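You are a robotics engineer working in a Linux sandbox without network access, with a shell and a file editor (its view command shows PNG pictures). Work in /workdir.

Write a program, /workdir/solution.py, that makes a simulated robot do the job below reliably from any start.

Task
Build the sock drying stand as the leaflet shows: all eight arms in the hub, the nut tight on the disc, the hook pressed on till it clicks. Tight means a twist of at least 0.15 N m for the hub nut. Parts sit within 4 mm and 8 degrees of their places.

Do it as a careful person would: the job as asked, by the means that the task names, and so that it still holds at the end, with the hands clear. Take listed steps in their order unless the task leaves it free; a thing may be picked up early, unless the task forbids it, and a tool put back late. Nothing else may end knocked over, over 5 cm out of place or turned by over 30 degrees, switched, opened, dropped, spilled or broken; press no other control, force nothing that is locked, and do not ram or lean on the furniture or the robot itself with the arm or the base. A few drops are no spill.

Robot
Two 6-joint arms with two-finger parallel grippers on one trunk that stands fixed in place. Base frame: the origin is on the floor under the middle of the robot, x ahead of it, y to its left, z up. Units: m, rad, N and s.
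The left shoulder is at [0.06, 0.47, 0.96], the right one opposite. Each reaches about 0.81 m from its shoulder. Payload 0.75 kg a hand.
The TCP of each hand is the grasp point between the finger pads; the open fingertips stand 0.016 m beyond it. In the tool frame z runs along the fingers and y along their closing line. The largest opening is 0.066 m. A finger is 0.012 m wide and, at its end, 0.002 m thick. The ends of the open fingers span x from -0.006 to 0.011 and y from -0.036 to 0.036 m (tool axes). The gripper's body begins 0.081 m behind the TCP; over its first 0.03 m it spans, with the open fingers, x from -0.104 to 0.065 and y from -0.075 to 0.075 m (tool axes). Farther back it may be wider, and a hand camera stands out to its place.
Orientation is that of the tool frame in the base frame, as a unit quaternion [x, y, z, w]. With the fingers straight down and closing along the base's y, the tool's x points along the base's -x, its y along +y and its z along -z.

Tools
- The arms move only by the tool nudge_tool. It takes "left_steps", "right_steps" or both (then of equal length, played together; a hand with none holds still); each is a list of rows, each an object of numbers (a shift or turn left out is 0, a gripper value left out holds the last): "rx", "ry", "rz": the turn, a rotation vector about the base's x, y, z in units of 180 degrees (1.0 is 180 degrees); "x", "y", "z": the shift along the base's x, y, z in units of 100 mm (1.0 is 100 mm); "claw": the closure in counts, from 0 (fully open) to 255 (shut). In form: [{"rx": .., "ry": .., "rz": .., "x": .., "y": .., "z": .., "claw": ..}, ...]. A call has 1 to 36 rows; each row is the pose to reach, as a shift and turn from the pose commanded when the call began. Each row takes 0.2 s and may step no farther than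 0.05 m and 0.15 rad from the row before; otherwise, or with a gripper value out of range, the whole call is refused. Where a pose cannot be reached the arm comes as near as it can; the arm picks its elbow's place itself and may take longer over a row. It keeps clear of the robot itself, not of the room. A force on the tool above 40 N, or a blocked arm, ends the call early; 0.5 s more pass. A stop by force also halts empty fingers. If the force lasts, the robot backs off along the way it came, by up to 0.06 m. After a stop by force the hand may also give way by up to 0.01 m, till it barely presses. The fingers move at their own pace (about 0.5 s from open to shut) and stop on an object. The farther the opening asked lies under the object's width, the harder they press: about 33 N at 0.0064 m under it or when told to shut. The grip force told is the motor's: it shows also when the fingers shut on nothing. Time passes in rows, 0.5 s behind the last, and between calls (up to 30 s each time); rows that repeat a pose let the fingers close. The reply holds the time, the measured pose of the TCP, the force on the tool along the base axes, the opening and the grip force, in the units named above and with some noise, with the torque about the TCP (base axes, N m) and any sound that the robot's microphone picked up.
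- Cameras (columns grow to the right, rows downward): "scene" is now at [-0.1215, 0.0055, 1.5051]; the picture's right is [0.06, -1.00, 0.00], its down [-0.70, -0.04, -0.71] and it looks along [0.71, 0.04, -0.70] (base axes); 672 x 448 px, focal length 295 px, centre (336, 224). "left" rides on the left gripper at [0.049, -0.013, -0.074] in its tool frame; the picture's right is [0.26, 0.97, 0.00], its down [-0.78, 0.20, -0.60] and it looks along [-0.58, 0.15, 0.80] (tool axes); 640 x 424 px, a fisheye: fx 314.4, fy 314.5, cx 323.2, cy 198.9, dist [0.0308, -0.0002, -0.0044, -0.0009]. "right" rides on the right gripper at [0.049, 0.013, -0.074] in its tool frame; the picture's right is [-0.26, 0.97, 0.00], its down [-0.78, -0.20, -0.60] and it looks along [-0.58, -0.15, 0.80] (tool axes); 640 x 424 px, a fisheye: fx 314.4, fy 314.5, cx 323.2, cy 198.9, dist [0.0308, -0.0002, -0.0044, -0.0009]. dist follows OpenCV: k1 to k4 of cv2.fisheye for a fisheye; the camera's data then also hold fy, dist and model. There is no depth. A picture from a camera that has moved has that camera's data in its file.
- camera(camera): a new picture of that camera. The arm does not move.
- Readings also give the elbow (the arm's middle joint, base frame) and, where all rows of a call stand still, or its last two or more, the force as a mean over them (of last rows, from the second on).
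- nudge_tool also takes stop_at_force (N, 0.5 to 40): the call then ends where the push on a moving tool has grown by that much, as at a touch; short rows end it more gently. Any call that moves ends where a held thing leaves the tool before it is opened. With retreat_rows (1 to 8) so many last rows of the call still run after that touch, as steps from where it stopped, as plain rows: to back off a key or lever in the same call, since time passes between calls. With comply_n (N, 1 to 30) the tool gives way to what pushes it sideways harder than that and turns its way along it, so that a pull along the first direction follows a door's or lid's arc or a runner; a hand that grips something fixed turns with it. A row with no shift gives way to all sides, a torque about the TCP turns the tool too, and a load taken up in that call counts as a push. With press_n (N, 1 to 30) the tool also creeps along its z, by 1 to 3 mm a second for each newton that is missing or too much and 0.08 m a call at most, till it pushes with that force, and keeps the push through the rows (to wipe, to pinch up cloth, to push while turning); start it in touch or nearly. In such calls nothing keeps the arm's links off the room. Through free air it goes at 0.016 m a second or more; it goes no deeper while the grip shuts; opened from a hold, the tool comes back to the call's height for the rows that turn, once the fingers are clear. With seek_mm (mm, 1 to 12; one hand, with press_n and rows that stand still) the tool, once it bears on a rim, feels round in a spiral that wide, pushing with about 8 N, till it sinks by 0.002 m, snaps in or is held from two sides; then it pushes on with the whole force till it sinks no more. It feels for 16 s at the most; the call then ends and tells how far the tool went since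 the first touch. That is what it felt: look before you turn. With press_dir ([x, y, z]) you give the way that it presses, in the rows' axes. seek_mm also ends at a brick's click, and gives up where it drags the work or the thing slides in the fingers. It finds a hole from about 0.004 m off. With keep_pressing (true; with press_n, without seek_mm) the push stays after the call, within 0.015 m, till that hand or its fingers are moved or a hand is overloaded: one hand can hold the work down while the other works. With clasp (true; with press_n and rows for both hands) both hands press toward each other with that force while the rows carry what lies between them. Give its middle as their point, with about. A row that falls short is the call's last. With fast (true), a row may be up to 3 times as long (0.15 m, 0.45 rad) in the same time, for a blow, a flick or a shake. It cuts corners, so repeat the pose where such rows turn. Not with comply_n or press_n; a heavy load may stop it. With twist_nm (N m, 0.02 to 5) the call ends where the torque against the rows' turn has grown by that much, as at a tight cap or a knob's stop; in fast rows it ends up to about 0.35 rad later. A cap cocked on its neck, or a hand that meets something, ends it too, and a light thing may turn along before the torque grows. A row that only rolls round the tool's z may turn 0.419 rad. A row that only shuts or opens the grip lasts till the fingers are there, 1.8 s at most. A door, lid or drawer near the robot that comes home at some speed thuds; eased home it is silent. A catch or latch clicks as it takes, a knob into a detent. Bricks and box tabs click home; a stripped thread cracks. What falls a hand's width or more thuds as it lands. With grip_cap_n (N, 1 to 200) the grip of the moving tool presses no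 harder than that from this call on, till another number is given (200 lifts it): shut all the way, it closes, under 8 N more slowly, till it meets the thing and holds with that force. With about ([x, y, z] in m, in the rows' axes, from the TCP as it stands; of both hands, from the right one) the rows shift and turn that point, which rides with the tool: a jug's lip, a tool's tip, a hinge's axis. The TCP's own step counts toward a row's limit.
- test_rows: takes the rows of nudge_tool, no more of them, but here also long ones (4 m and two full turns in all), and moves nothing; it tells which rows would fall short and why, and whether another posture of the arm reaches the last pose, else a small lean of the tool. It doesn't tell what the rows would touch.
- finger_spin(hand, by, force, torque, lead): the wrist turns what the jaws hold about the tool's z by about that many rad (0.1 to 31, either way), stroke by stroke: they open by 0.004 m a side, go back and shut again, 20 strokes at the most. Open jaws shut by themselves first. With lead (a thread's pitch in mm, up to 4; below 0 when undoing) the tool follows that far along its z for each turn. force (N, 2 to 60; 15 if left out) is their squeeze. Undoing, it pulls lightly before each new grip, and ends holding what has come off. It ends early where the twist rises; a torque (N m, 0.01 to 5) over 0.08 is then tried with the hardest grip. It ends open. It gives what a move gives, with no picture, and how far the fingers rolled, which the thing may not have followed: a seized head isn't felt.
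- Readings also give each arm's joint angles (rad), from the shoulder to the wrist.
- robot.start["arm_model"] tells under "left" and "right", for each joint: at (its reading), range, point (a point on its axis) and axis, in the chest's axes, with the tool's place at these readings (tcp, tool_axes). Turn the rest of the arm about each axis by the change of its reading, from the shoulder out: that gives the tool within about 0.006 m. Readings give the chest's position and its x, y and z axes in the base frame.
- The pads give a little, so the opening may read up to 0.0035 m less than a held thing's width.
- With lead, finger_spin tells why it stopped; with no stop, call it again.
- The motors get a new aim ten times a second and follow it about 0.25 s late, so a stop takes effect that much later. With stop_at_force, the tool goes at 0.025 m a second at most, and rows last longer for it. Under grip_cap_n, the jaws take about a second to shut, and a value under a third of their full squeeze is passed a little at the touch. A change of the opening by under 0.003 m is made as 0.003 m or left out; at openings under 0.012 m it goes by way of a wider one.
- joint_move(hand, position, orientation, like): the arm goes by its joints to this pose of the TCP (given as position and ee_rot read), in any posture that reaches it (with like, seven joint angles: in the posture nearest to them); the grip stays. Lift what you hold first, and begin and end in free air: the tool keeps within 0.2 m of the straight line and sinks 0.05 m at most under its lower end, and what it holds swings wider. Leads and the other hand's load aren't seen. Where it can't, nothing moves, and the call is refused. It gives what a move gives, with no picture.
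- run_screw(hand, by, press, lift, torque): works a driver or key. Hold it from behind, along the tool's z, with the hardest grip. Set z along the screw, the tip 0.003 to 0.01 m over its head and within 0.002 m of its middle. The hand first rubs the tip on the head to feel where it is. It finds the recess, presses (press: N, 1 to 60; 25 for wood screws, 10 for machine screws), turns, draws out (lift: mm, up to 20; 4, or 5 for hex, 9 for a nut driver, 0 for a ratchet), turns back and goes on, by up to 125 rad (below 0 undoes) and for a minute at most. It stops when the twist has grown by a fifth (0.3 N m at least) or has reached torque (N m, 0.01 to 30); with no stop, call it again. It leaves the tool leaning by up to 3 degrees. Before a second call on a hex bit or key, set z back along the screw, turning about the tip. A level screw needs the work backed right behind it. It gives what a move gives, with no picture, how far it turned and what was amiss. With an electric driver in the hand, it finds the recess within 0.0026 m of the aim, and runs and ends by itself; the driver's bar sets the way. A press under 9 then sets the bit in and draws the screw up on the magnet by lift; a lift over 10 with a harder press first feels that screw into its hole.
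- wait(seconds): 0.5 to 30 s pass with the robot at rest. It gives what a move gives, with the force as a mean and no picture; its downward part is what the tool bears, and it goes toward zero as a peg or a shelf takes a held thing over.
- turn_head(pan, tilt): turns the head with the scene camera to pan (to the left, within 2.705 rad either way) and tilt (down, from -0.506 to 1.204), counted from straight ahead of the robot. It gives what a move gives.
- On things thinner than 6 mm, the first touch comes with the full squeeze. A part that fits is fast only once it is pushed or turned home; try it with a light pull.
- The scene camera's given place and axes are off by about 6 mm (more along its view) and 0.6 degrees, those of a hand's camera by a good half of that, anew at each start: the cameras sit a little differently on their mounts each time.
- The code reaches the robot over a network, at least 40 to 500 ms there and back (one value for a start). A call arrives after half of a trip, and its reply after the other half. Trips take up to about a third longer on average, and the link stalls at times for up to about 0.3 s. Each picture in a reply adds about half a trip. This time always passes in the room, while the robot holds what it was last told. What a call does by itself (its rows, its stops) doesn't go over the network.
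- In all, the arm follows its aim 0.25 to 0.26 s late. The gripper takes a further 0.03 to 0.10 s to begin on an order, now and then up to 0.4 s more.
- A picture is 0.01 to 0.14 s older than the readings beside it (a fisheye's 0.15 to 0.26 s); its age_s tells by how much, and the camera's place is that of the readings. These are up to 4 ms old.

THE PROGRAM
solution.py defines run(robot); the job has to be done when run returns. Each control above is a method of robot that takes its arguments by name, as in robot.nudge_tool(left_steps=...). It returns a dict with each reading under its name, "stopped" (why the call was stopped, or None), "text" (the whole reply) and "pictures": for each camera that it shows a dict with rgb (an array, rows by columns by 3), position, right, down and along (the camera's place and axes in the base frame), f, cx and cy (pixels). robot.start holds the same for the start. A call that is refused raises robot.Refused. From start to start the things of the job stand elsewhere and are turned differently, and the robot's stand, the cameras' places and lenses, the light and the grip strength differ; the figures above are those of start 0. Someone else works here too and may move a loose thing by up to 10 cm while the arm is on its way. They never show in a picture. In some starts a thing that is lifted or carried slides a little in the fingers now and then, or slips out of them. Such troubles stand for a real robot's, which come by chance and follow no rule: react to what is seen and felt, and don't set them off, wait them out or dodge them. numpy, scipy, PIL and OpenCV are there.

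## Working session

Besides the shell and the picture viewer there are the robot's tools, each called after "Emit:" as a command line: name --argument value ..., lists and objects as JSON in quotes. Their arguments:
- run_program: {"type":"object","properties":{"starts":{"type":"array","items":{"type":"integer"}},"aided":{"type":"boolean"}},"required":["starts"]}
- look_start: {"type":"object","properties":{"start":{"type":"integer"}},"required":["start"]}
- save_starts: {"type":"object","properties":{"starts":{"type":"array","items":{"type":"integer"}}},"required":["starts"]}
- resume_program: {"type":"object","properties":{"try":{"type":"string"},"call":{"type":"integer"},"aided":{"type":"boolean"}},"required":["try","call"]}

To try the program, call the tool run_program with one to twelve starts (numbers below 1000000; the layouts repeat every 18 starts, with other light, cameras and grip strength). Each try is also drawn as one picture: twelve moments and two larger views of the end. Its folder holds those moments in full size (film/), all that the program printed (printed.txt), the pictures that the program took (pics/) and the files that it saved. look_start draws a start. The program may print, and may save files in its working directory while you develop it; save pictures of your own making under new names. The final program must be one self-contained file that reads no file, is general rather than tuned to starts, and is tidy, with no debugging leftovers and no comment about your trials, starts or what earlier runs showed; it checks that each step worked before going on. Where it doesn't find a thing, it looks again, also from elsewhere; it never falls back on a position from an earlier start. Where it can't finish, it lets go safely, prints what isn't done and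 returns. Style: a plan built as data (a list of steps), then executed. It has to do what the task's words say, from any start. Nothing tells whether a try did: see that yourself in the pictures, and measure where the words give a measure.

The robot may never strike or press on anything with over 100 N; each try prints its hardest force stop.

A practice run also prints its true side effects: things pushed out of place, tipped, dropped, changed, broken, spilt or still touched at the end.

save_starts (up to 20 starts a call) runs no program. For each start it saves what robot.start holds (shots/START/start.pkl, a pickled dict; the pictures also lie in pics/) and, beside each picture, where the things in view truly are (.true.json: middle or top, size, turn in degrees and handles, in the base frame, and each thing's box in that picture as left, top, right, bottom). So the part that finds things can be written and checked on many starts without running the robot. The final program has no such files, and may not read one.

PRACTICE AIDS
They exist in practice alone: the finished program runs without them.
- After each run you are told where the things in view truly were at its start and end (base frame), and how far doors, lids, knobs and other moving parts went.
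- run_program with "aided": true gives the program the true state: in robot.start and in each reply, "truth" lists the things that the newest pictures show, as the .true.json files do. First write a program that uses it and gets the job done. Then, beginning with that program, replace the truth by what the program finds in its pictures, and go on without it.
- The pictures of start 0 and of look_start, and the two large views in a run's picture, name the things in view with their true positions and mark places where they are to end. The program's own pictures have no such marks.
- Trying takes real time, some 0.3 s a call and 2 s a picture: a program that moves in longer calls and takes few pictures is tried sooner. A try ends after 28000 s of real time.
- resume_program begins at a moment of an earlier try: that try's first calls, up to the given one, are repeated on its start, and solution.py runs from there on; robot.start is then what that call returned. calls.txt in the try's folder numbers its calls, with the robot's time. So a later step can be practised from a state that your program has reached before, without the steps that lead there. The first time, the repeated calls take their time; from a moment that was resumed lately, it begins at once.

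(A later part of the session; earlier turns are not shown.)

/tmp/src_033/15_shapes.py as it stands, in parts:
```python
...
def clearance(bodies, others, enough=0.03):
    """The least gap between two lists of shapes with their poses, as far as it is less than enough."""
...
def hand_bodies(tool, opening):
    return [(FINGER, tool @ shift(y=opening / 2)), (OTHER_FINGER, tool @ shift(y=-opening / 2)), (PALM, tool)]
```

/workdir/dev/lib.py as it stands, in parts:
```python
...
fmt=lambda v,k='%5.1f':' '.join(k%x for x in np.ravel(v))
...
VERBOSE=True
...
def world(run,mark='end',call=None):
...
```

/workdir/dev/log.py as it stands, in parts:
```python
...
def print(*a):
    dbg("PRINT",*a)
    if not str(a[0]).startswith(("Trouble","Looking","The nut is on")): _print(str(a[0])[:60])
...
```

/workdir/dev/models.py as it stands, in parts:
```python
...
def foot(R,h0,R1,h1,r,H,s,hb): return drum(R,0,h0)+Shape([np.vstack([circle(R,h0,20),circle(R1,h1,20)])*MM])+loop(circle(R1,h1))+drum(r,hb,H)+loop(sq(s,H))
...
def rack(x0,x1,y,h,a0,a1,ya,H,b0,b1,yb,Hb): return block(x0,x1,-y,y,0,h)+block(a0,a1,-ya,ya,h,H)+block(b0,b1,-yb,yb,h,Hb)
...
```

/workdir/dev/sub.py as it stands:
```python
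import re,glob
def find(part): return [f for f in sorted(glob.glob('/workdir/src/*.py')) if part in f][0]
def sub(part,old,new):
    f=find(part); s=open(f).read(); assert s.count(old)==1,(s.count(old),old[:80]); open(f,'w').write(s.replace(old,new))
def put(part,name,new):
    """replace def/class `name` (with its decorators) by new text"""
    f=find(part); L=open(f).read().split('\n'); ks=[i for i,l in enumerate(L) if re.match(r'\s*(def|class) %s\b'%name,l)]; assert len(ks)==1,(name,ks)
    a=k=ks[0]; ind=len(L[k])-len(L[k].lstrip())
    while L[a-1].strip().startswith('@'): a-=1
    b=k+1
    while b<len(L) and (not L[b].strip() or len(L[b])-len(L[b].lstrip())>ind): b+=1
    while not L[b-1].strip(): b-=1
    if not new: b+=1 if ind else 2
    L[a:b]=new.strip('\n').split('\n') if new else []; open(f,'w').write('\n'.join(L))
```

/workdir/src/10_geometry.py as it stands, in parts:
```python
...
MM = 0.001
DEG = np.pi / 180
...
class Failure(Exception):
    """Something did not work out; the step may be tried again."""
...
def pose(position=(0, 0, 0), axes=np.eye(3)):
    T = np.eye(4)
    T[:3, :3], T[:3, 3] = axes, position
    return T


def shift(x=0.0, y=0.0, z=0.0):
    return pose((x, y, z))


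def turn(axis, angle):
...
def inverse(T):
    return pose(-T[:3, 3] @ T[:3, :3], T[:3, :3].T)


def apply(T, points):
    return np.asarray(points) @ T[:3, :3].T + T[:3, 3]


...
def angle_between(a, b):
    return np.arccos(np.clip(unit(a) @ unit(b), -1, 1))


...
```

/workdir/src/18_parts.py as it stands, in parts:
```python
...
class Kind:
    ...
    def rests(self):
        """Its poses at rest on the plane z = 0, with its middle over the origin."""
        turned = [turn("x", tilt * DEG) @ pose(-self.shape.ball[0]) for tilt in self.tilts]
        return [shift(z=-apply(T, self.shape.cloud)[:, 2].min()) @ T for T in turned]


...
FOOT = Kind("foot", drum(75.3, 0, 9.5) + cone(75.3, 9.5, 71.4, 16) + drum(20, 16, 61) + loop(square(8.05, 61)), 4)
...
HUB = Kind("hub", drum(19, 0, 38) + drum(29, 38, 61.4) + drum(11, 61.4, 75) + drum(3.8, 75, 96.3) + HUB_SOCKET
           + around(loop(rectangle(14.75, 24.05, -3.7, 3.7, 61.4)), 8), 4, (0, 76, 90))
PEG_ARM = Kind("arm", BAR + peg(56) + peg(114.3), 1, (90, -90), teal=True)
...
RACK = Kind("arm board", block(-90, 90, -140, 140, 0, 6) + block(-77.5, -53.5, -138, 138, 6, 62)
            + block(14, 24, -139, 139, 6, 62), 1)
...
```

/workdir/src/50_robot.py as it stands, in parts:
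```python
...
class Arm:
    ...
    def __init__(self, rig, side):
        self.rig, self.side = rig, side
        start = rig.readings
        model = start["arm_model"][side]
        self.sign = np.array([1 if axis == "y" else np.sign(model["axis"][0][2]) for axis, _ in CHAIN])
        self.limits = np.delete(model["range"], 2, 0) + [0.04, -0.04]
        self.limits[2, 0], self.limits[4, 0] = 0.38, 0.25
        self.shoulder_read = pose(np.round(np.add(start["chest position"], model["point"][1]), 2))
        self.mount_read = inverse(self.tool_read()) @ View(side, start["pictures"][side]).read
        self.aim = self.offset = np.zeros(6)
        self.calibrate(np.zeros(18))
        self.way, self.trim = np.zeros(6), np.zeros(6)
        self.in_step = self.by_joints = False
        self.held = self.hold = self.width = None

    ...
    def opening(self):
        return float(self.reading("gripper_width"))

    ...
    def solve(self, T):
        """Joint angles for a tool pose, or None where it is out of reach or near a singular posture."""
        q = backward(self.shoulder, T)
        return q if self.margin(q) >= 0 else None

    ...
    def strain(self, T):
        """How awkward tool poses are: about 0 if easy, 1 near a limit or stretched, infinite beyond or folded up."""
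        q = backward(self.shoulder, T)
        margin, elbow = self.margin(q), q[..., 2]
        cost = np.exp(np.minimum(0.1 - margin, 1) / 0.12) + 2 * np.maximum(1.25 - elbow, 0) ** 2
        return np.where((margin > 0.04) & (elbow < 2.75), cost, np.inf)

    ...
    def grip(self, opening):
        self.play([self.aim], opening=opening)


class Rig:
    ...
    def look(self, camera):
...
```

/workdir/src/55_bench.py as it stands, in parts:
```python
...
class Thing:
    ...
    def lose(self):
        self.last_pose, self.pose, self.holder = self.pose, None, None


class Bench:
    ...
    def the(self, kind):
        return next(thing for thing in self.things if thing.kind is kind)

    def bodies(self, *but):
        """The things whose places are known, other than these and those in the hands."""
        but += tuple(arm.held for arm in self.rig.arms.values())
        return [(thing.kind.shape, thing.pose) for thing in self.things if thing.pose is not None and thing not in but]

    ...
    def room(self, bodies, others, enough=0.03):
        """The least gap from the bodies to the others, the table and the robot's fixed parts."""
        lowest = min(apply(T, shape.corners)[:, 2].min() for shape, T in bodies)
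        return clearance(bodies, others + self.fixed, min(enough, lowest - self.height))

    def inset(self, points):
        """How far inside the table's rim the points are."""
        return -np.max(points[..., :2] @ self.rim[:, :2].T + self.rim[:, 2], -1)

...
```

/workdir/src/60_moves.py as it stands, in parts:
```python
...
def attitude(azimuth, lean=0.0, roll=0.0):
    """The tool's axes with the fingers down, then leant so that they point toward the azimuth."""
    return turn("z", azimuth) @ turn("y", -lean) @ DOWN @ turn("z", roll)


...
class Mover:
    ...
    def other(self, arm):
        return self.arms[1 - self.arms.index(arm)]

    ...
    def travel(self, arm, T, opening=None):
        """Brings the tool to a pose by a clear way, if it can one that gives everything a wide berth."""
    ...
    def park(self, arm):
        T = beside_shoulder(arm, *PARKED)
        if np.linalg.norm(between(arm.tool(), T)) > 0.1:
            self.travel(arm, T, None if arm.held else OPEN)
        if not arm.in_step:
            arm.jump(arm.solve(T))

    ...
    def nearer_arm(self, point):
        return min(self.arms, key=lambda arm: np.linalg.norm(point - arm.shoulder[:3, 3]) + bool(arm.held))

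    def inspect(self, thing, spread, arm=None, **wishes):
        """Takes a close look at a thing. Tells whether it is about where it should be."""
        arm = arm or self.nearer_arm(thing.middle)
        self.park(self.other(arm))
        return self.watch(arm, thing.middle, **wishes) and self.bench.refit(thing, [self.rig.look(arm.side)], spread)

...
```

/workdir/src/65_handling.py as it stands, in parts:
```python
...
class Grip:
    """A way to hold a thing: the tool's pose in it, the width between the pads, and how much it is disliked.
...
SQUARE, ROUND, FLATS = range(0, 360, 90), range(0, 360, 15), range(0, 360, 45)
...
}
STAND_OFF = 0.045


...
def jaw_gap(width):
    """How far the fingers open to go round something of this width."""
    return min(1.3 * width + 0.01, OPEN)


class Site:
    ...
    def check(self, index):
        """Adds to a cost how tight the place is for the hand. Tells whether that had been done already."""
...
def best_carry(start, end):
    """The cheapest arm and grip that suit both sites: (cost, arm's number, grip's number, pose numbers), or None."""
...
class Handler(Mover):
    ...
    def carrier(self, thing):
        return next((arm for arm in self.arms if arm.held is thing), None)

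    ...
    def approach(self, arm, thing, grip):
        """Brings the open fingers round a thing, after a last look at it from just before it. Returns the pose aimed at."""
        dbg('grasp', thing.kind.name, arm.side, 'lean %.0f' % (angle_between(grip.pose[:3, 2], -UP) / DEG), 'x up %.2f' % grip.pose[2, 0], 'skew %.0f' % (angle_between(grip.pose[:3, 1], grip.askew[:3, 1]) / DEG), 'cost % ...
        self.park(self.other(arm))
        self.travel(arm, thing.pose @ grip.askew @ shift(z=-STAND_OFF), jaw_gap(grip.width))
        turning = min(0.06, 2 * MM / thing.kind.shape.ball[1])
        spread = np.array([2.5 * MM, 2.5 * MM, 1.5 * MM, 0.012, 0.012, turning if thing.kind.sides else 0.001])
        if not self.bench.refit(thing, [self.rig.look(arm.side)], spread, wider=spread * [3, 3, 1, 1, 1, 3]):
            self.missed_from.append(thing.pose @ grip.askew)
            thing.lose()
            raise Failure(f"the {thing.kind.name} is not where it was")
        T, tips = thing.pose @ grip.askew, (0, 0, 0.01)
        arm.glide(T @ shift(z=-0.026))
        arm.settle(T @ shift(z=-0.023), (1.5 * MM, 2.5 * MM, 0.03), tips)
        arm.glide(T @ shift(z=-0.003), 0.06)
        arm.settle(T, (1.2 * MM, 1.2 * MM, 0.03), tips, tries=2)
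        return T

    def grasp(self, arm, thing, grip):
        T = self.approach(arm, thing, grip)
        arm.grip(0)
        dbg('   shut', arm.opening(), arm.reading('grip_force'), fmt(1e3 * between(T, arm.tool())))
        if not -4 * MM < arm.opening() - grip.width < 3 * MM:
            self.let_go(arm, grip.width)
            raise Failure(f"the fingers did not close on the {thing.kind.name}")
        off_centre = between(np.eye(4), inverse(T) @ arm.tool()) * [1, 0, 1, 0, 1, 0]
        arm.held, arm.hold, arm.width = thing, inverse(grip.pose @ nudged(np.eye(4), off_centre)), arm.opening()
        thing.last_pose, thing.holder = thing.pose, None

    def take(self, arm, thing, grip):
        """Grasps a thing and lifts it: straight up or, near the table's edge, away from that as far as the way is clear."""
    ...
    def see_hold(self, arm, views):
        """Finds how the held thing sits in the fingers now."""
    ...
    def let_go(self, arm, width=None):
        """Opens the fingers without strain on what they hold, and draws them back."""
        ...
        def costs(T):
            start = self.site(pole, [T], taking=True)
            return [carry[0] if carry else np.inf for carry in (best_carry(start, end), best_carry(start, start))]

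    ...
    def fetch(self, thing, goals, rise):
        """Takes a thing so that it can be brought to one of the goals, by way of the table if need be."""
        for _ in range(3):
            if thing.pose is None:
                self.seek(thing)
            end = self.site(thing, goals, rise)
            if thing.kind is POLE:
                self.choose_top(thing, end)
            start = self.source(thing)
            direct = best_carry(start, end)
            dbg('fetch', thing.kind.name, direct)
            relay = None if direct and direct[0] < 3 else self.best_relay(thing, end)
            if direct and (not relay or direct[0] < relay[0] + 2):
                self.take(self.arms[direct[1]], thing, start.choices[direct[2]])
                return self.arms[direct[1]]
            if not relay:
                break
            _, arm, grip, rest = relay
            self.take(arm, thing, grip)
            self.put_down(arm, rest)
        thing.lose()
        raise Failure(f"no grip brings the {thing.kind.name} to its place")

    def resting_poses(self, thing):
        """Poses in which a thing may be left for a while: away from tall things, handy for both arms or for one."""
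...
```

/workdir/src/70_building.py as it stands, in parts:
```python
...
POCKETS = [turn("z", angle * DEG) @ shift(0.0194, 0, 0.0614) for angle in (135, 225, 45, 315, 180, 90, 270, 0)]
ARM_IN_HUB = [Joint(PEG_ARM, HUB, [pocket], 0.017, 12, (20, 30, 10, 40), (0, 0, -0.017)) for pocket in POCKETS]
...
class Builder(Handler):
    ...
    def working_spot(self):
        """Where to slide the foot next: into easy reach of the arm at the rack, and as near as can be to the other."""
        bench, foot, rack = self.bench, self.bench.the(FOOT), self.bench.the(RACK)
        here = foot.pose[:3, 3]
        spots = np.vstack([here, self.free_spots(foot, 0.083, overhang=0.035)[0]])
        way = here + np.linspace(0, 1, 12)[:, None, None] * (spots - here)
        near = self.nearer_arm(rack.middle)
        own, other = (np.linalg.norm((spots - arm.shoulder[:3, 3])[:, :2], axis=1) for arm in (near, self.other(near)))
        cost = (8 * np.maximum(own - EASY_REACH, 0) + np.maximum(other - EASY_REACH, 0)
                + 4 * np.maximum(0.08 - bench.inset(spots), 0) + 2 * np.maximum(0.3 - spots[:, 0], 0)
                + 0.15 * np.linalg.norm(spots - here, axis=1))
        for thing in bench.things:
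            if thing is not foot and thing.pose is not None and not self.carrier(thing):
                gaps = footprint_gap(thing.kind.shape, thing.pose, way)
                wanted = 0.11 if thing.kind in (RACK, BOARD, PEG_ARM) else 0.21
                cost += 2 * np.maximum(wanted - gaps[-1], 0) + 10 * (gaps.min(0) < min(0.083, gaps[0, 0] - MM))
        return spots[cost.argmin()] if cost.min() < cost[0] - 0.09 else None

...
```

```bash
cd /workdir && cp -r src dev/src_v3 && cat > /tmp/ed1.py <<'EOF'
exec(open('/workdir/dev/sub.py').read())
put('65_','grips','''
def grips(place, width, azimuths, leans, depth, cost, skews=(0,), rolls=(0,)):
    """Grips of a place that lies depth beyond the tool's point (mm and degrees). A lean above 0 has the camera below."""
    def tool(azimuth, lean, roll):
        return (pose(np.multiply(place, MM)) @ turn("z", azimuth * DEG) @ turn("x", roll * DEG)
                @ attitude(0, lean * DEG) @ shift(z=-depth * MM))

    return [Grip(tool(azimuth, lean, roll), width * MM, cost(lean) + (skew / 7) ** 2, tool(azimuth, lean, roll + skew))
            for azimuth, lean, skew, roll in itertools.product(azimuths, leans, skews, rolls)]


def flat_grips(x, cost):
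    """Grips across the bar of an arm that lies on its side."""
    return grips((x, 0, 6.9 + x / 77), 13.5 - x / 38.6, (0, 180), range(-50, 51, 10), 14.5,
                 lambda lean: cost + (lean / 50) ** 2, (-7, 0, 7), (90, -90))
''')
sub('65_','''STAND_OFF = 0.045
''','''PASSING_GRIPS = flat_grips(85, 0) + grips((114, 0, 8), 8, (0, 180), range(-50, 51, 10), 9, lambda lean: (lean / 50) ** 2)
MAKESHIFT_GRIPS = PASSING_GRIPS + flat_grips(30, 1)
MEETINGS = [shift(0.42, y, 0.3) @ turn("z", yaw * DEG) @ turn("x", roll * DEG) @ shift(-0.06)
            for y in (-0.12, 0, 0.12) for yaw in ROUND for roll in range(-90, 91, 15)]
STAND_OFF = 0.045
''')
sub('65_','''        self.park(self.other(arm))
        self.travel(arm, thing.pose @ grip.askew @ shift(z=-STAND_OFF), jaw_gap(grip.width))''','''        if not self.carrier(thing):
            self.park(self.other(arm))
        self.travel(arm, thing.pose @ grip.askew @ shift(z=-STAND_OFF), jaw_gap(grip.width))''')
sub('65_','''            thing.lose()
            raise Failure(f"the {thing.kind.name} is not where it was")''','''            if not self.carrier(thing):
                thing.lose()
            raise Failure(f"the {thing.kind.name} is not where it was")''')
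sub('65_','''        thing.last_pose, thing.holder = thing.pose, None
''','''        arm.makeshift = grip in MAKESHIFT_GRIPS
        thing.last_pose, thing.holder = thing.pose, None
''')
sub('50_','''        self.in_step = self.by_joints = False
''','''        self.in_step = self.by_joints = self.makeshift = False
''')
sub('65_','''        """Takes a thing so that it can be brought to one of the goals, by way of the table if need be."""
''','''        """Takes a thing so that it can be brought to one of the goals, by way of the table if need be.

        An arm that has fallen over is taken anyhow, to be handed over afterwards."""
''')
sub('65_','''        thing.lose()
        raise Failure(f"no grip brings the {thing.kind.name} to its place")
''','''        start = self.site(thing, [thing.pose], choices=MAKESHIFT_GRIPS, taking=True)
        pick = thing.kind is PEG_ARM and best_carry(start, start)
        dbg('pick', pick)
        if not pick:
            thing.lose()
            raise Failure(f"no grip brings the {thing.kind.name} to its place")
        self.take(self.arms[pick[1]], thing, start.choices[pick[2]])
        return self.arms[pick[1]]

    def meeting(self, giver, choices):
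        """The site in the air at which the other hand may take the held thing by one of these grips."""
        site = self.site(giver.held, shift(z=self.bench.height) @ MEETINGS, 0, choices, taking=True)
        tools, hand = site.poses @ inverse(giver.hold), hand_bodies(inverse(giver.hold), jaw_gap(giver.opening()))
        gaps = np.array([[clearance(hand_bodies(grip.pose, jaw_gap(grip.width)), hand)] for grip in choices])
        site.costs += giver.strain(np.array([tools, tools @ shift(z=-STAND_OFF)])).max(0) + (1 + tools[:, 2, 2]) ** 2
        site.costs += np.where(gaps > 8 * MM, 3 * np.exp(-gaps / 0.015), np.inf) + (1 + site.tools[0, ..., 2, 2]) ** 2
        site.costs[self.arms.index(giver)] = np.inf
        return site

    def hand_over(self, giver, end):
        """Passes the held arm to the other hand. The hand at the rack takes it for the site, if it can."""
        thing, taker = giver.held, self.other(giver)
        self.see_hold(giver, [self.rig.look(giver.side)])
        site = self.meeting(giver, end.choices)
        carry = taker is self.nearer_arm(self.bench.the(RACK).middle, False) and best_carry(site, end)
        if not carry:
            site = self.meeting(giver, PASSING_GRIPS)
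            carry = best_carry(site, site)
        dbg('hand over', carry)
        if not carry:
            raise Failure("the hands cannot meet")
        self.park(taker)
        self.travel(giver, site.poses[carry[3][0]] @ inverse(giver.hold))
        self.see_hold(giver, [self.rig.look(giver.side)])
        self.grasp(taker, thing, site.choices[carry[2]])
        self.let_go(giver)
        thing.last_pose = self.resting_poses(thing)[0]
        return taker
''')
EOF
python3 /tmp/ed1.py && grep -n "nearer_arm" src/*.py; sed -n '/^def clearance/,/^def /p' src/15_shapes.py; sed -n '/^def shift/,/^def /p' src/10_geometry.py; sed -n '/^def fit/,$p' src/35_fitting.py
```

```text
src/60_moves.py:168:    def nearer_arm(self, point):
src/60_moves.py:173:        arm = arm or self.nearer_arm(thing.middle)
src/60_moves.py:187:            arm = self.nearer_arm(spot)
src/65_handling.py:257:        carry = taker is self.nearer_arm(self.bench.the(RACK).middle, False) and best_carry(site, end)
src/70_building.py:59:        near = self.nearer_arm(rack.middle)
src/70_building.py:84:            outward = spot - self.nearer_arm(self.bench.the(RACK).middle).shoulder[:3, 3]
def clearance(bodies, others, enough=0.03):
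    """The least gap between two lists of shapes with their poses, as far as it is less than enough."""
    least = enough
    for pair in itertools.product(bodies, others):
        for (shape, T), (other, U) in (pair, pair[::-1]):
            relative = inverse(U) @ T
            centre, radius = other.ball
            if np.linalg.norm(apply(relative, shape.ball[0]) - centre) > shape.ball[1] + radius + least:
                break
            points = apply(relative, shape.cloud)
            points = points[np.linalg.norm(points - centre, axis=1) < radius + max(least, 0)]
            least = other.distance(points).min(initial=least)
    return least


def footprint_gap(shape, T, points):
def shift(x=0.0, y=0.0, z=0.0):
    return pose((x, y, z))


def turn(axis, angle):
def fit(shape, T, spread, views, screens=(), frame=None, tries=4):
    """The pose near T at which the shape's edges best match the views.

    spread tells how far it may shift and turn along the axes of the frame; without one, about its middle."""
    frame = pose(apply(T, shape.ball[0])) if frame is None else frame
    axes = frame[:3, :3]
    factor = np.block([[axes, cross_matrices(frame[:3, 3] - T[:3, 3]) @ axes], [0 * axes, axes]]) * spread
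    stiffness = np.linalg.inv(factor @ factor.T)
    draws = np.random.default_rng(0).normal(size=(1500, 6))
    steps, rating, moves = draws @ factor.T, np.zeros(len(draws)), []
    for view in views:
        first = Probe(shape, T, view, screens, 1, stride=3)
        if first.count > 5:
            moves.append(first.by_step[::max(1, first.count // 12)] @ steps.T)
            size = np.sqrt(np.mean(moves[-1] ** 2))
            probe = Probe(shape, T, view, screens, int(min(3 * size + 3, 60)), stride=3)
            rating += probe.rate(steps, int(np.clip(size / 4, 2, 4)))
    if not moves:
        return Fit(T)
    moves, starts = np.vstack(moves), [T]
    for _ in range(tries - 1):
        best = rating.argmax()
        if rating[best] > 0:
            starts.append(nudged(T, steps[best]))
            rating[np.mean((moves - moves[:, [best]]) ** 2, 0) < 3.0 ** 2] = 0
    rough = [refine(shape, start, views, screens, T, stiffness, [(3, 3, 2, 2), (2, 1.4, 1, 1)])
             for start in starts]
    best = max(rough, key=lambda f: f.support * f.quality - 0.2 * between(T, f.pose) @ stiffness @ between(T, f.pose))
    return refine(shape, best.pose, views, screens, T, stiffness, [(1.6, 1.3, 1, 0.8, 0.8, 0.8)])
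```

```bash
cd /workdir && cat > /tmp/ed2.py <<'EOF'
exec(open('/workdir/dev/sub.py').read())
sub('60_','''    def inspect(self''','''    def rack_hand(self):
        return min(self.arms, key=lambda arm: np.linalg.norm(self.bench.the(RACK).middle - arm.shoulder[:3, 3]))

    def inspect(self''')
sub('65_','self.nearer_arm(self.bench.the(RACK).middle, False)','self.rack_hand()')
sub('70_','''        bench, foot, rack = self.bench, self.bench.the(FOOT), self.bench.the(RACK)
''','''        bench, foot, near = self.bench, self.bench.the(FOOT), self.rack_hand()
''')
sub('70_','''        near = self.nearer_arm(rack.middle)
''','')
sub('70_','self.nearer_arm(self.bench.the(RACK).middle).shoulder','self.rack_hand().shoulder')
EOF
python3 /tmp/ed2.py; sed -n '/^def world/,/^def /p' dev/lib.py
cat > dev/lying.py <<'EOF'
# offline: can a lying arm be picked and handed over?
exec(open('/workdir/dev/lib.py').read()); VERBOSE=False
run,mk,seed=sys.argv[1],sys.argv[2],int(sys.argv[3])
w=world(run,mk)
w=w[0] if isinstance(w,tuple) else w
b=w.bench; rng=np.random.default_rng(seed); k=int(mk[3:]); foot=b.the(FOOT)
th=next(t for t in b.things if t.kind is PEG_ARM and not t.fitted)
print(run,mk,'foot',foot.pose[:2,3])
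n=0
while n<10:
    th.pose=shift(*(foot.pose[:2,3]+rng.normal(size=2)*0.16),b.height)@turn('z',rng.uniform(0,6.3))@PEG_ARM.rests[rng.integers(2)]
    if b.inset(th.middle)<0.02 or clearance([(th.kind.shape,th.pose)],b.bodies(th))<0: continue
    n+=1; t0=time.time()
    start=w.site(th,[th.pose],choices=MAKESHIFT_GRIPS,taking=True); pick=best_carry(start,start)
    s=f'{fmt(1e3*(th.middle-foot.middle)[:2],"%4.0f")} '
    if not pick: print(s,'NO PICK',np.isfinite(w.site(th,[th.pose],choices=MAKESHIFT_GRIPS,taking=True).costs).sum()); continue
    arm=w.arms[pick[1]]; g=MAKESHIFT_GRIPS[pick[2]]; s+=f'{arm.side[0]}{1e3*apply(g.pose,[0,0,.012])[0]:.0f} {pick[0]:.1f}'
    for _ in range(4):
        arm.held,arm.hold=th,inverse(g.pose); w.rig.readings[arm.side+'_gripper_width']=g.width; taker=w.other(arm)
        end=w.site(th,[b.the(HUB).pose@POCKETS[k]],ARM_IN_HUB[k].rise)
        site=w.meeting(arm,end.choices); carry=taker is w.rack_hand() and best_carry(site,end)
        if not carry: site=w.meeting(arm,PASSING_GRIPS); carry=best_carry(site,site)
        if not carry: s+=' NO MEET'; arm.held=None; break
        g2=site.choices[carry[2]]; T=site.poses[carry[3][0]]
        gap=clearance(arm.bodies(arm.solve(T@g.pose),0.025),taker.bodies(taker.solve(T@g2.pose),0.025),0.1)
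        rest=clearance(arm.bodies(arm.solve(T@g.pose),0.025)[2:],taker.bodies(taker.solve(T@g2.pose),0.025)[2:],0.1)
        s+=f' > {taker.side[0]}{1e3*apply(g2.pose,[0,0,.012])[0]:.0f} {carry[0]:.1f} gap {gap*1e3:.0f}/{rest*1e3:.0f} room {1e3*w.room(arm,arm.solve(T@g.pose),0.02,b.bodies()):.0f} dip {np.arcsin(-(T@g.pose)[2,2])/DEG:.0f},{np.arcsin(-(T@g2.pose)[2,2])/DEG:.0f}'
        arm.held=None; arm,g=taker,g2
        if g not in MAKESHIFT_GRIPS: break
    print(s,'%.0fs'%(time.time()-t0))
EOF
ls -d runs/039* runs/047*; (python3 dev/lying.py 039_start61 arm1 1 > /tmp/l1 2>&1 & python3 dev/lying.py 039_start63 arm4 2 > /tmp/l2 2>&1 & python3 dev/lying.py 039_start64 arm7 3 > /tmp/l3 2>&1; wait); cat /tmp/l[123]
```

```text
def world(run,mark='end',call=None):
    d=pickle.load(open(sorted(glob.glob(f'/workdir/runs/{run}*/log.pkl'))[0],'rb')); S=d['dump']['marks'][mark]
    class R: start=S['start']; Refused=KeyError
    w=Builder(R); w.rig.whites=WH; w.rig.readings=S['readings']; w.rig.head_mount=S['head']; b=w.bench; b.height,b.rim=S['height'],S['rim']; b.table_edge=Shape([],S['edge'].astype(float))
    for t,e in zip(b.things,S['things']): t.__dict__.update(e); t.holder={'foot':FOOT,'arm board':RACK,'hub board':BOARD}.get(e['holder']) if 'holder' in e else FOOT if e['fitted'] or t.kind is FOOT else RACK if t.kind is PEG_ARM else None
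    for a,e in zip(w.arms,S['arms']): a.__dict__.update(e); a.held=None if e['held'] is None else b.things[e['held']]
    if call: w.rig.readings=next(c['r'] for c in d['log'][call-1::-1] if 'left_position' in c['r'])
    return w
runs/039_start61
runs/039_start62
runs/039_start63
runs/039_start64
runs/039_start65
runs/039_start66
runs/039_start67
runs/047_start1026
runs/047_start1028
runs/047_start1031
runs/047_start1044
runs/047_start1050
runs/047_start1091
runs/047_start68
039_start61 arm1 foot [0.3284 0.0967]
  55  132 l85 0.4 > r113 2.6 gap 16/21 room 30 dip 45,44 > l22 3.9 gap 12/12 room 30 dip 72,38 3s
 145   72 l85 0.5 > r113 2.8 gap 15/22 room 30 dip 44,44 > l22 3.9 gap 12/12 room 30 dip 72,38 3s
  87 -118 r86 1.1 > l21 0.9 gap 45/45 room 30 dip 42,44 1s
 -77   96 l86 1.2 > r112 15.6 gap 9/9 room -24 dip -42,33 > l22 1.6 gap 28/28 room 30 dip 48,52 3s
 -12 -151 r84 1.3 > l21 1.6 gap 16/16 room 30 dip 42,43 1s
 143   51 l85 0.4 > r113 2.6 gap 16/21 room 30 dip 45,44 > l22 3.9 gap 12/12 room 30 dip 72,38 3s
 -80  141 l30 2.3 > r113 1.6 gap 32/32 room 30 dip 44,42 > l22 2.9 gap 18/18 room 30 dip 65,43 2s
 146   -3 l85 1.5 > r113 3.5 gap 11/20 room 30 dip 45,44 > l22 3.9 gap 12/12 room 30 dip 72,38 2s
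 196  -47 l85 3.1 > r113 4.2 gap 8/12 room 30 dip 44,42 > l22 2.9 gap 18/18 room 30 dip 65,43 2s
  40  143 l85 0.3 > r113 2.6 gap 16/21 room 30 dip 45,44 > l22 3.9 gap 12/12 room 30 dip 72,38 2s
039_start63 arm4 foot [0.347  0.0412]
 288  183  NO PICK 0
  21 -143 r84 0.7 > l21 1.7 gap 17/17 room 30 dip 42,42 1s
 173  116 l85 4.2 > r113 2.3 gap 19/22 room 30 dip 44,44 > l85 2.3 gap 19/22 room 30 dip 44,44 > r113 2.3 gap 19/22 room 30 dip 44,44 > l85 2.3 gap 19/22 room 30 dip 44,44 8s
 195   14  NO PICK 42
 -44 -110 r86 2.2 > l21 1.3 gap 45/48 room 30 dip 49,29 1s
 -17 -121  NO PICK 142
 229 -107  NO PICK 0
 -25 -155 r85 0.3 > l21 1.1 gap 31/31 room 30 dip 45,42 1s
 211 -129 r85 3.0 > l21 1.0 gap 36/36 room 30 dip 44,43 1s
 120  105  NO PICK 28
039_start64 arm7 foot [0.3854 0.0597]
 327 -408  NO PICK 0
 -37 -138 r29 6.1 > l113 1.4 gap 56/50 room 30 dip 42,44 > r85 2.3 gap 19/22 room 30 dip 44,44 > l20 1.8 gap 14/14 room 30 dip 44,45 5s
 153  -31  NO PICK 32
  94   94  NO PICK 82
-102 -127 r86 5.9 > l20 1.1 gap 40/40 room 30 dip 42,45 2s
 408  240  NO PICK 0
 219 -172  NO PICK 0
 -89 -187 r30 3.0 > l115 2.3 gap 20/20 room 30 dip 45,44 > r84 4.4 gap 8/16 room 30 dip 44,42 > l20 1.6 gap 15/15 room 30 dip 42,45 6s
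 -76 -130 r86 1.9 > l20 1.2 gap 42/39 room 30 dip 38,45 1s
 118  -93 r86 5.0 > l20 1.1 gap 40/40 room 30 dip 42,45 1s
```

```bash
cd /workdir && cat > /tmp/x1.py <<'EOF'
exec(open('/workdir/dev/lib.py').read()); VERBOSE=False
H=lambda g:hand_bodies(g.pose,jaw_gap(g.width))
z=lambda l:0
def G(x,az,lean,roll,zz=8,d=9): return grips((x,0,zz),8 if roll in(0,180) else 11.3,(az,),(lean,),d,z,(0,),(roll,))[0]
fin={l:G(20,0,l,0) for l in range(-50,51,10)}
print('final leans toward tenon:',[l for l,g in fin.items() if g.pose[0,2]>0.01])
fam={}
for az in (0,180):
  for l in range(-90,91,15):
    for x in (60,100,116): fam['top',x,az,l]=G(x,az,l,0)
    fam['peg',114,az,l]=G(114,az,l,180,-36)
    if abs(l)<=60:
      for r in (90,-90): fam['flat%d'%r,96,az,l]=G(96,az,l,r,8,11)
best={k:max(clearance(H(g),H(fin[l]),0.06) for l in (30,-30)) for k,g in fam.items()}
for x in (80,30):
 for az in (0,180):
  for l in (-40,-20,0,20,40):
    p=G(x,az,l,90,8,14.5); sc={k:min(best[k],clearance(H(g),H(p),0.06)) for k,g in fam.items() if best[k]>0.01}
    s=f'x{x} az{az} l{l} out {-p.pose[0,2]:.1f}: '
    for f in ('top','peg','flat'):
        k=max((k for k in sc if k[0].startswith(f) and angle_between(fam[k].pose[:3,2],p.pose[:3,2])<2.3),key=sc.get); s+=f'{k} {sc[k]*1e3:.0f} a{angle_between(fam[k].pose[:3,2],p.pose[:3,2])/DEG:.0f} | '
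    print(s)
EOF
python3 /tmp/x1.py
```

```text
final leans toward tenon: [10, 20, 30, 40, 50]
x80 az0 l-40 out 0.6: ('top', 116, 0, -15) 1 a80 | ('peg', 114, 180, -60) 14 a124 | ('flat-90', 96, 0, -45) 2 a95 | 
x80 az0 l-20 out 0.3: ('top', 116, 0, -30) 10 a80 | ('peg', 114, 180, 45) 19 a76 | ('flat90', 96, 180, 60) 5 a100 | 
x80 az0 l0 out -0.0: ('top', 116, 180, 90) 21 a90 | ('peg', 114, 180, -15) 24 a90 | ('flat90', 96, 180, 60) 5 a120 | 
x80 az0 l20 out -0.3: ('top', 116, 0, -90) 22 a110 | ('peg', 114, 180, 0) 27 a90 | ('flat90', 96, 0, -60) 4 a80 | 
x80 az0 l40 out -0.6: ('top', 116, 0, -90) 25 a130 | ('peg', 114, 180, -15) 28 a80 | ('flat90', 96, 180, -15) 6 a125 | 
x80 az180 l-40 out -0.6: ('top', 116, 0, -90) 22 a130 | ('peg', 114, 0, -90) 26 a130 | ('flat-90', 96, 180, -15) 5 a125 | 
x80 az180 l-20 out -0.3: ('top', 116, 0, -90) 20 a110 | ('peg', 114, 180, -15) 25 a85 | ('flat90', 96, 180, 60) 2 a80 | 
x80 az180 l0 out 0.0: ('top', 116, 180, 45) 18 a90 | ('peg', 114, 180, 45) 21 a90 | ('flat-90', 96, 180, 60) 2 a120 | 
x80 az180 l20 out 0.3: ('top', 116, 180, 60) 11 a73 | ('peg', 114, 180, 15) 16 a85 | ('flat90', 96, 0, -60) 1 a100 | 
x80 az180 l40 out 0.6: ('top', 116, 0, -15) -4 a80 | ('peg', 114, 0, 15) 12 a100 | ('flat90', 96, 0, -45) -0 a95 | 
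x30 az0 l-40 out 0.6: ('top', 116, 0, -15) 7 a80 | ('peg', 114, 0, 15) 21 a100 | ('flat-90', 96, 0, -45) 34 a95 | 
x30 az0 l-20 out 0.3: ('top', 100, 0, -30) 20 a80 | ('peg', 114, 180, 15) 38 a85 | ('flat-90', 96, 0, -60) 47 a100 | 
x30 az0 l0 out -0.0: ('top', 116, 0, -90) 59 a90 | ('peg', 114, 0, -75) 60 a90 | ('flat-90', 96, 0, -60) 48 a120 | 
x30 az0 l20 out -0.3: ('top', 116, 0, -90) 60 a110 | ('peg', 114, 0, -90) 60 a110 | ('flat90', 96, 0, -60) 38 a80 | 
x30 az0 l40 out -0.6: ('top', 116, 0, -90) 60 a130 | ('peg', 114, 0, -90) 60 a130 | ('flat-90', 96, 180, 60) 46 a100 | 
x30 az180 l-40 out -0.6: ('top', 116, 0, -90) 60 a130 | ('peg', 114, 180, 0) 60 a90 | ('flat90', 96, 180, 60) 46 a100 | 
x30 az180 l-20 out -0.3: ('top', 116, 0, -90) 60 a110 | ('peg', 114, 0, -90) 60 a110 | ('flat-90', 96, 0, -60) 42 a80 | 
x30 az180 l0 out 0.0: ('top', 116, 0, -90) 50 a90 | ('peg', 114, 0, -90) 49 a90 | ('flat90', 96, 0, -60) 45 a120 | 
x30 az180 l20 out 0.3: ('top', 116, 0, -90) 31 a70 | ('peg', 114, 0, -90) 31 a70 | ('flat90', 96, 0, -60) 38 a100 | 
x30 az180 l40 out 0.6: ('top', 116, 180, 90) 1 a50 | ('peg', 114, 0, 0) 13 a90 | ('flat90', 96, 0, -45) 19 a95 | 
```

```bash
cd /workdir && cat > /tmp/ed3.py <<'EOF'
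exec(open('/workdir/dev/sub.py').read())
put('65_','flat_grips','')
s=open(find('65_')).read()
a=s.index('PASSING_GRIPS = '); b=s.index('STAND_OFF = ')
s=s[:a]+'''STEEP, SIDES = range(-50, 51, 10), (90, -90)
PASSING_GRIPS = (grips((85, 0, 8), 11.3, (0, 180), STEEP, 11, lambda lean: 0, rolls=SIDES)
                 + grips((114.3, 0, -38), 8, (0, 180), STEEP, 9, lambda lean: 0, rolls=(180,)))
FALLEN_GRIPS = [grip for place, width, azimuths, leans, rolls, cost in (
    ((85, 0, 8), 11.3, (0, 180), STEEP, SIDES, lambda lean: (lean / 50) ** 2),
    ((30, 0, 7.3), 12.7, (0, 180), STEEP, SIDES, lambda lean: 1 + (lean / 50) ** 2),
    ((114.3, 0, -25), 12.1, SIDES, np.add.outer(SIDES, STEEP).ravel(), (0,), lambda lean: 0.5 + (abs(lean) / 50 - 1.8) ** 2),
    ((56, 0, -25), 12.1, SIDES, np.add.outer(SIDES, STEEP).ravel(), (0,), lambda lean: 0.5 + (abs(lean) / 50 - 1.8) ** 2),
) for grip in grips(place, width, azimuths, leans, 14.5, cost, (-7, 0, 7), rolls)]
MEETINGS = [shift(x, y, z) @ turn("z", yaw * DEG) @ turn("y", pitch * DEG) @ turn("x", roll * DEG) @ shift(-0.07)
            for x, y, z in ((0.45, 0, 0.28), (0.36, 0, 0.36)) for yaw in range(0, 360, 30) for pitch in range(-90, 91, 30)
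            for roll in range(0, 360, 20)]
'''+s[b:]
s=s.replace('arm.makeshift = grip in MAKESHIFT_GRIPS','arm.makeshift = grip in FALLEN_GRIPS + PASSING_GRIPS').replace('MAKESHIFT_GRIPS','FALLEN_GRIPS')
open(find('65_'),'w').write(s)
put('65_','meeting','''
    def best_meeting(self, giver, choices, *later_grips):
        """How the other hand best takes the held thing in the air, leaving room for later grips: (grip, pose), or None."""
        poses, hold = shift(z=self.bench.height) @ MEETINGS, Grip(inverse(giver.hold), giver.opening(), 0)
        given, taken = (self.site(giver.held, poses, 0, some) for some in ([hold], choices))
        hands = [body for grip in (hold, *later_grips) for body in hand_bodies(grip.pose, jaw_gap(grip.width))]
        gaps = np.array([[clearance(hand_bodies(grip.pose, jaw_gap(grip.width)), hands)] for grip in choices])
        awkward = (np.where(gaps > 8 * MM, 6 * np.exp(-gaps / 0.012), np.inf) + [[grip.cost] for grip in choices]
                   + sum((1 + site.tools[0, ..., 2, 2]) ** 2 for site in (given, taken)))
        side = self.arms.index(giver)
        while True:
            total = given.costs[side] + taken.costs[1 - side] + awkward
            number, k = np.unravel_index(total.argmin(), total.shape)
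            if not np.isfinite(total[number, k]):
                return None
            if given.check((side, 0, k)) and taken.check((1 - side, number, k)):
                dbg('meeting', '%.1f' % total[number, k], 'gap %.0f' % (1e3 * gaps[number, 0]), fmt(1e3 * choices[number].pose[:3, 3]))
                return choices[number], poses[k]
''')
put('65_','hand_over','''
    def hand_over(self, giver, end):
        """Passes the held arm to the other hand. The hand at the rack takes it as the site needs it, if it can."""
        thing, taker = giver.held, self.other(giver)
        self.see_hold(giver, [self.rig.look(giver.side)])
        costs = end.costs[self.arms.index(self.rack_hand())].min(1)
        finals = [dataclasses.replace(grip, cost=grip.cost + cost) for grip, cost in zip(end.choices, costs)]
        meeting = (taker is self.rack_hand() and self.best_meeting(giver, finals)
                   or self.best_meeting(giver, PASSING_GRIPS, min(finals, key=lambda grip: grip.cost)))
        if not meeting:
            raise Failure("the hands cannot meet")
        self.park(taker)
        self.travel(giver, meeting[1] @ inverse(giver.hold))
        self.see_hold(giver, [self.rig.look(giver.side)])
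        self.grasp(taker, thing, meeting[0])
        self.let_go(giver)
        thing.last_pose = self.resting_poses(thing)[0]
        return taker
''')
EOF
python3 /tmp/ed3.py
cat > dev/lying.py <<'EOF'
# offline: can a lying arm be picked and handed over?
exec(open('/workdir/dev/lib.py').read()); VERBOSE=False
run,mk,seed=sys.argv[1],sys.argv[2],int(sys.argv[3])
w=world(run,mk); LAST=[0]
def dbg(*a): LAST[0]=a
b=w.bench; rng=np.random.default_rng(seed); k=int(mk[3:]); foot=b.the(FOOT)
th=next(t for t in b.things if t.kind is PEG_ARM and not t.fitted)
print(run,mk,'foot',foot.pose[:2,3])
n=0
nm=lambda a,g:f'{a.side[0]}{1e3*apply(g.pose,[0,0,.012])[0]:.0f}{"xyz"[abs(g.pose[:3,1]).argmax()]}'
while n<10:
    th.pose=shift(*(foot.pose[:2,3]+rng.normal(size=2)*0.16),b.height)@turn('z',rng.uniform(0,6.3))@PEG_ARM.rests[rng.integers(2)]
    if b.inset(th.middle)<0.02 or clearance([(th.kind.shape,th.pose)],b.bodies(th))<0: continue
    n+=1; t0=time.time()
    start=w.site(th,[th.pose],choices=FALLEN_GRIPS,taking=True); pick=best_carry(start,start)
    s=f'{fmt(1e3*(th.middle-foot.middle)[:2],"%4.0f")} '
    if not pick: print(s,'NO PICK',np.isfinite(w.site(th,[th.pose],choices=FALLEN_GRIPS,taking=True).costs).sum()); continue
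    arm=w.arms[pick[1]]; g=FALLEN_GRIPS[pick[2]]; s+=f'{nm(arm,g)} {pick[0]:.1f}'
    for _ in range(4):
        arm.held,arm.hold=th,inverse(g.pose); w.rig.readings[arm.side+'_gripper_width']=g.width; taker=w.other(arm)
        end=w.site(th,[b.the(HUB).pose@POCKETS[k]],ARM_IN_HUB[k].rise)
        finals=[dataclasses.replace(x,cost=x.cost+c) for x,c in zip(end.choices,end.costs[0].min(1))]
        m=taker is w.rack_hand() and w.best_meeting(arm,finals) or w.best_meeting(arm,PASSING_GRIPS,min(finals,key=lambda x:x.cost))
        if not m: s+=' NO MEET'; arm.held=None; break
        g2,T=m
        gap=clearance(arm.bodies(arm.solve(T@g.pose),0.025),taker.bodies(taker.solve(T@g2.pose),0.025),0.1)
        s+=f' > {nm(taker,g2)} {LAST[0][1]} gap {gap*1e3:.0f} dip {np.arcsin(-(T@g.pose)[2,2])/DEG:.0f},{np.arcsin(-(T@g2.pose)[2,2])/DEG:.0f} z{apply(T,[.07,0,0])[2]-b.height:.2f}'
        arm.held=None; arm,g=taker,g2
        if g in finals: break
    print(s,'%.0fs'%(time.time()-t0))
EOF
(python3 dev/lying.py 039_start61 arm1 1 > /tmp/l1 2>&1 & python3 dev/lying.py 039_start63 arm4 2 > /tmp/l2 2>&1 & python3 dev/lying.py 039_start64 arm7 3 > /tmp/l3 2>&1; wait); cat /tmp/l[123]
```

```text
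039_start61 arm1 foot [0.3284 0.0967]
  55  132 l85z 0.4 > r112y 1.4 gap 21 dip 49,41 z0.36 > l20y 1.7 gap 81 dip 15,23 z0.36 5s
 145   72 l85z 0.5 > r113y 1.4 gap 21 dip 41,35 z0.36 > l20y 2.2 gap 73 dip 4,14 z0.36 4s
  87 -118 r114x 1.0 > l20y 1.0 gap 51 dip 30,50 z0.36 3s
 -77   96 l86z 1.2 > r112y 1.7 gap 17 dip 44,56 z0.28 > l20y 1.7 gap 81 dip 15,23 z0.36 4s
 -12 -151 r84z 1.3 > l21y 2.2 gap 17 dip 37,46 z0.36 4s
 143   51 l85z 0.4 > r112y 1.4 gap 21 dip 49,41 z0.36 > l20y 1.7 gap 81 dip 15,23 z0.36 4s
 -80  141 l56x 2.0 > r114y 1.1 gap 29 dip 26,42 z0.36 > l21y 2.3 gap 71 dip 0,20 z0.36 6s
 146   -3 l56x 1.3 > r113y 1.1 gap 26 dip 54,39 z0.36 > l20y 1.9 gap 72 dip 13,14 z0.36 3s
 196  -47 l114x 2.1 > r86z 3.8 gap 10 dip 14,17 z0.28 > l20y 3.2 gap 9 dip 36,33 z0.36 3s
  40  143 l85z 0.3 > r112y 1.4 gap 21 dip 49,41 z0.36 > l20y 1.7 gap 81 dip 15,23 z0.36 3s
039_start63 arm4 foot [0.347  0.0412]
 288  183  NO PICK 24
  21 -143 r84z 0.7 > l21y 2.2 gap 17 dip 37,46 z0.36 3s
 173  116 l56x 3.4 > r114y 1.0 gap 27 dip 34,48 z0.36 > l21y 2.6 gap 68 dip 5,8 z0.36 4s
 195   14 l56x 6.1 > r112y 1.1 gap 30 dip 42,29 z0.36 > l21y 1.9 gap 77 dip 20,20 z0.36 4s
 -44 -110 r114x 1.9 > l21y 1.2 gap 53 dip 30,48 z0.36 4s
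 -17 -121 r56x 2.0 > l21y 2.0 gap 20 dip 34,33 z0.36 3s
 229 -107 r56x 3.0 > l22y 4.0 gap 10 dip 50,42 z0.36 3s
 -25 -155 r85z 0.3 > l21y 1.2 gap 31 dip 40,46 z0.36 2s
 211 -129 r114x 2.5 > l21y 1.3 gap 27 dip 60,44 z0.36 3s
 120  105  NO PICK 136
039_start64 arm7 foot [0.3854 0.0597]
 327 -408 r56x 3.0 > l20y 1.9 gap 20 dip 30,30 z0.28 3s
 -37 -138 r29z 6.1 > l114y 0.9 gap 60 dip 54,30 z0.36 > r85z 1.8 gap 16 dip 50,40 z0.36 > l20y 1.9 gap 17 dip 40,50 z0.36 9s
 153  -31  NO PICK 38
  94   94 l114x 5.0 > r86z 3.7 gap 11 dip 19,17 z0.36 > l20y 3.2 gap 9 dip 36,28 z0.36 6s
-102 -127 r114x 3.6 > l86z 4.0 gap 9 dip 14,26 z0.36 > r115y 1.2 gap 22 dip 47,53 z0.36 > l20y 2.2 gap 73 dip 20,5 z0.36 11s
 408  240  NO PICK 0
 219 -172 r114x 3.8 > l19y 1.3 gap 61 dip 26,31 z0.36 2s
 -89 -187 r30z 3.0 > l114y 0.8 gap 41 dip 40,50 z0.36 > r85z 1.8 gap 16 dip 50,40 z0.36 > l20y 1.9 gap 17 dip 40,50 z0.36 7s
 -76 -130 r86z 1.9 > l20y 0.9 gap 35 dip 47,45 z0.36 2s
 118  -93 r86z 5.0 > l20y 0.9 gap 29 dip 44,45 z0.36 2s
```

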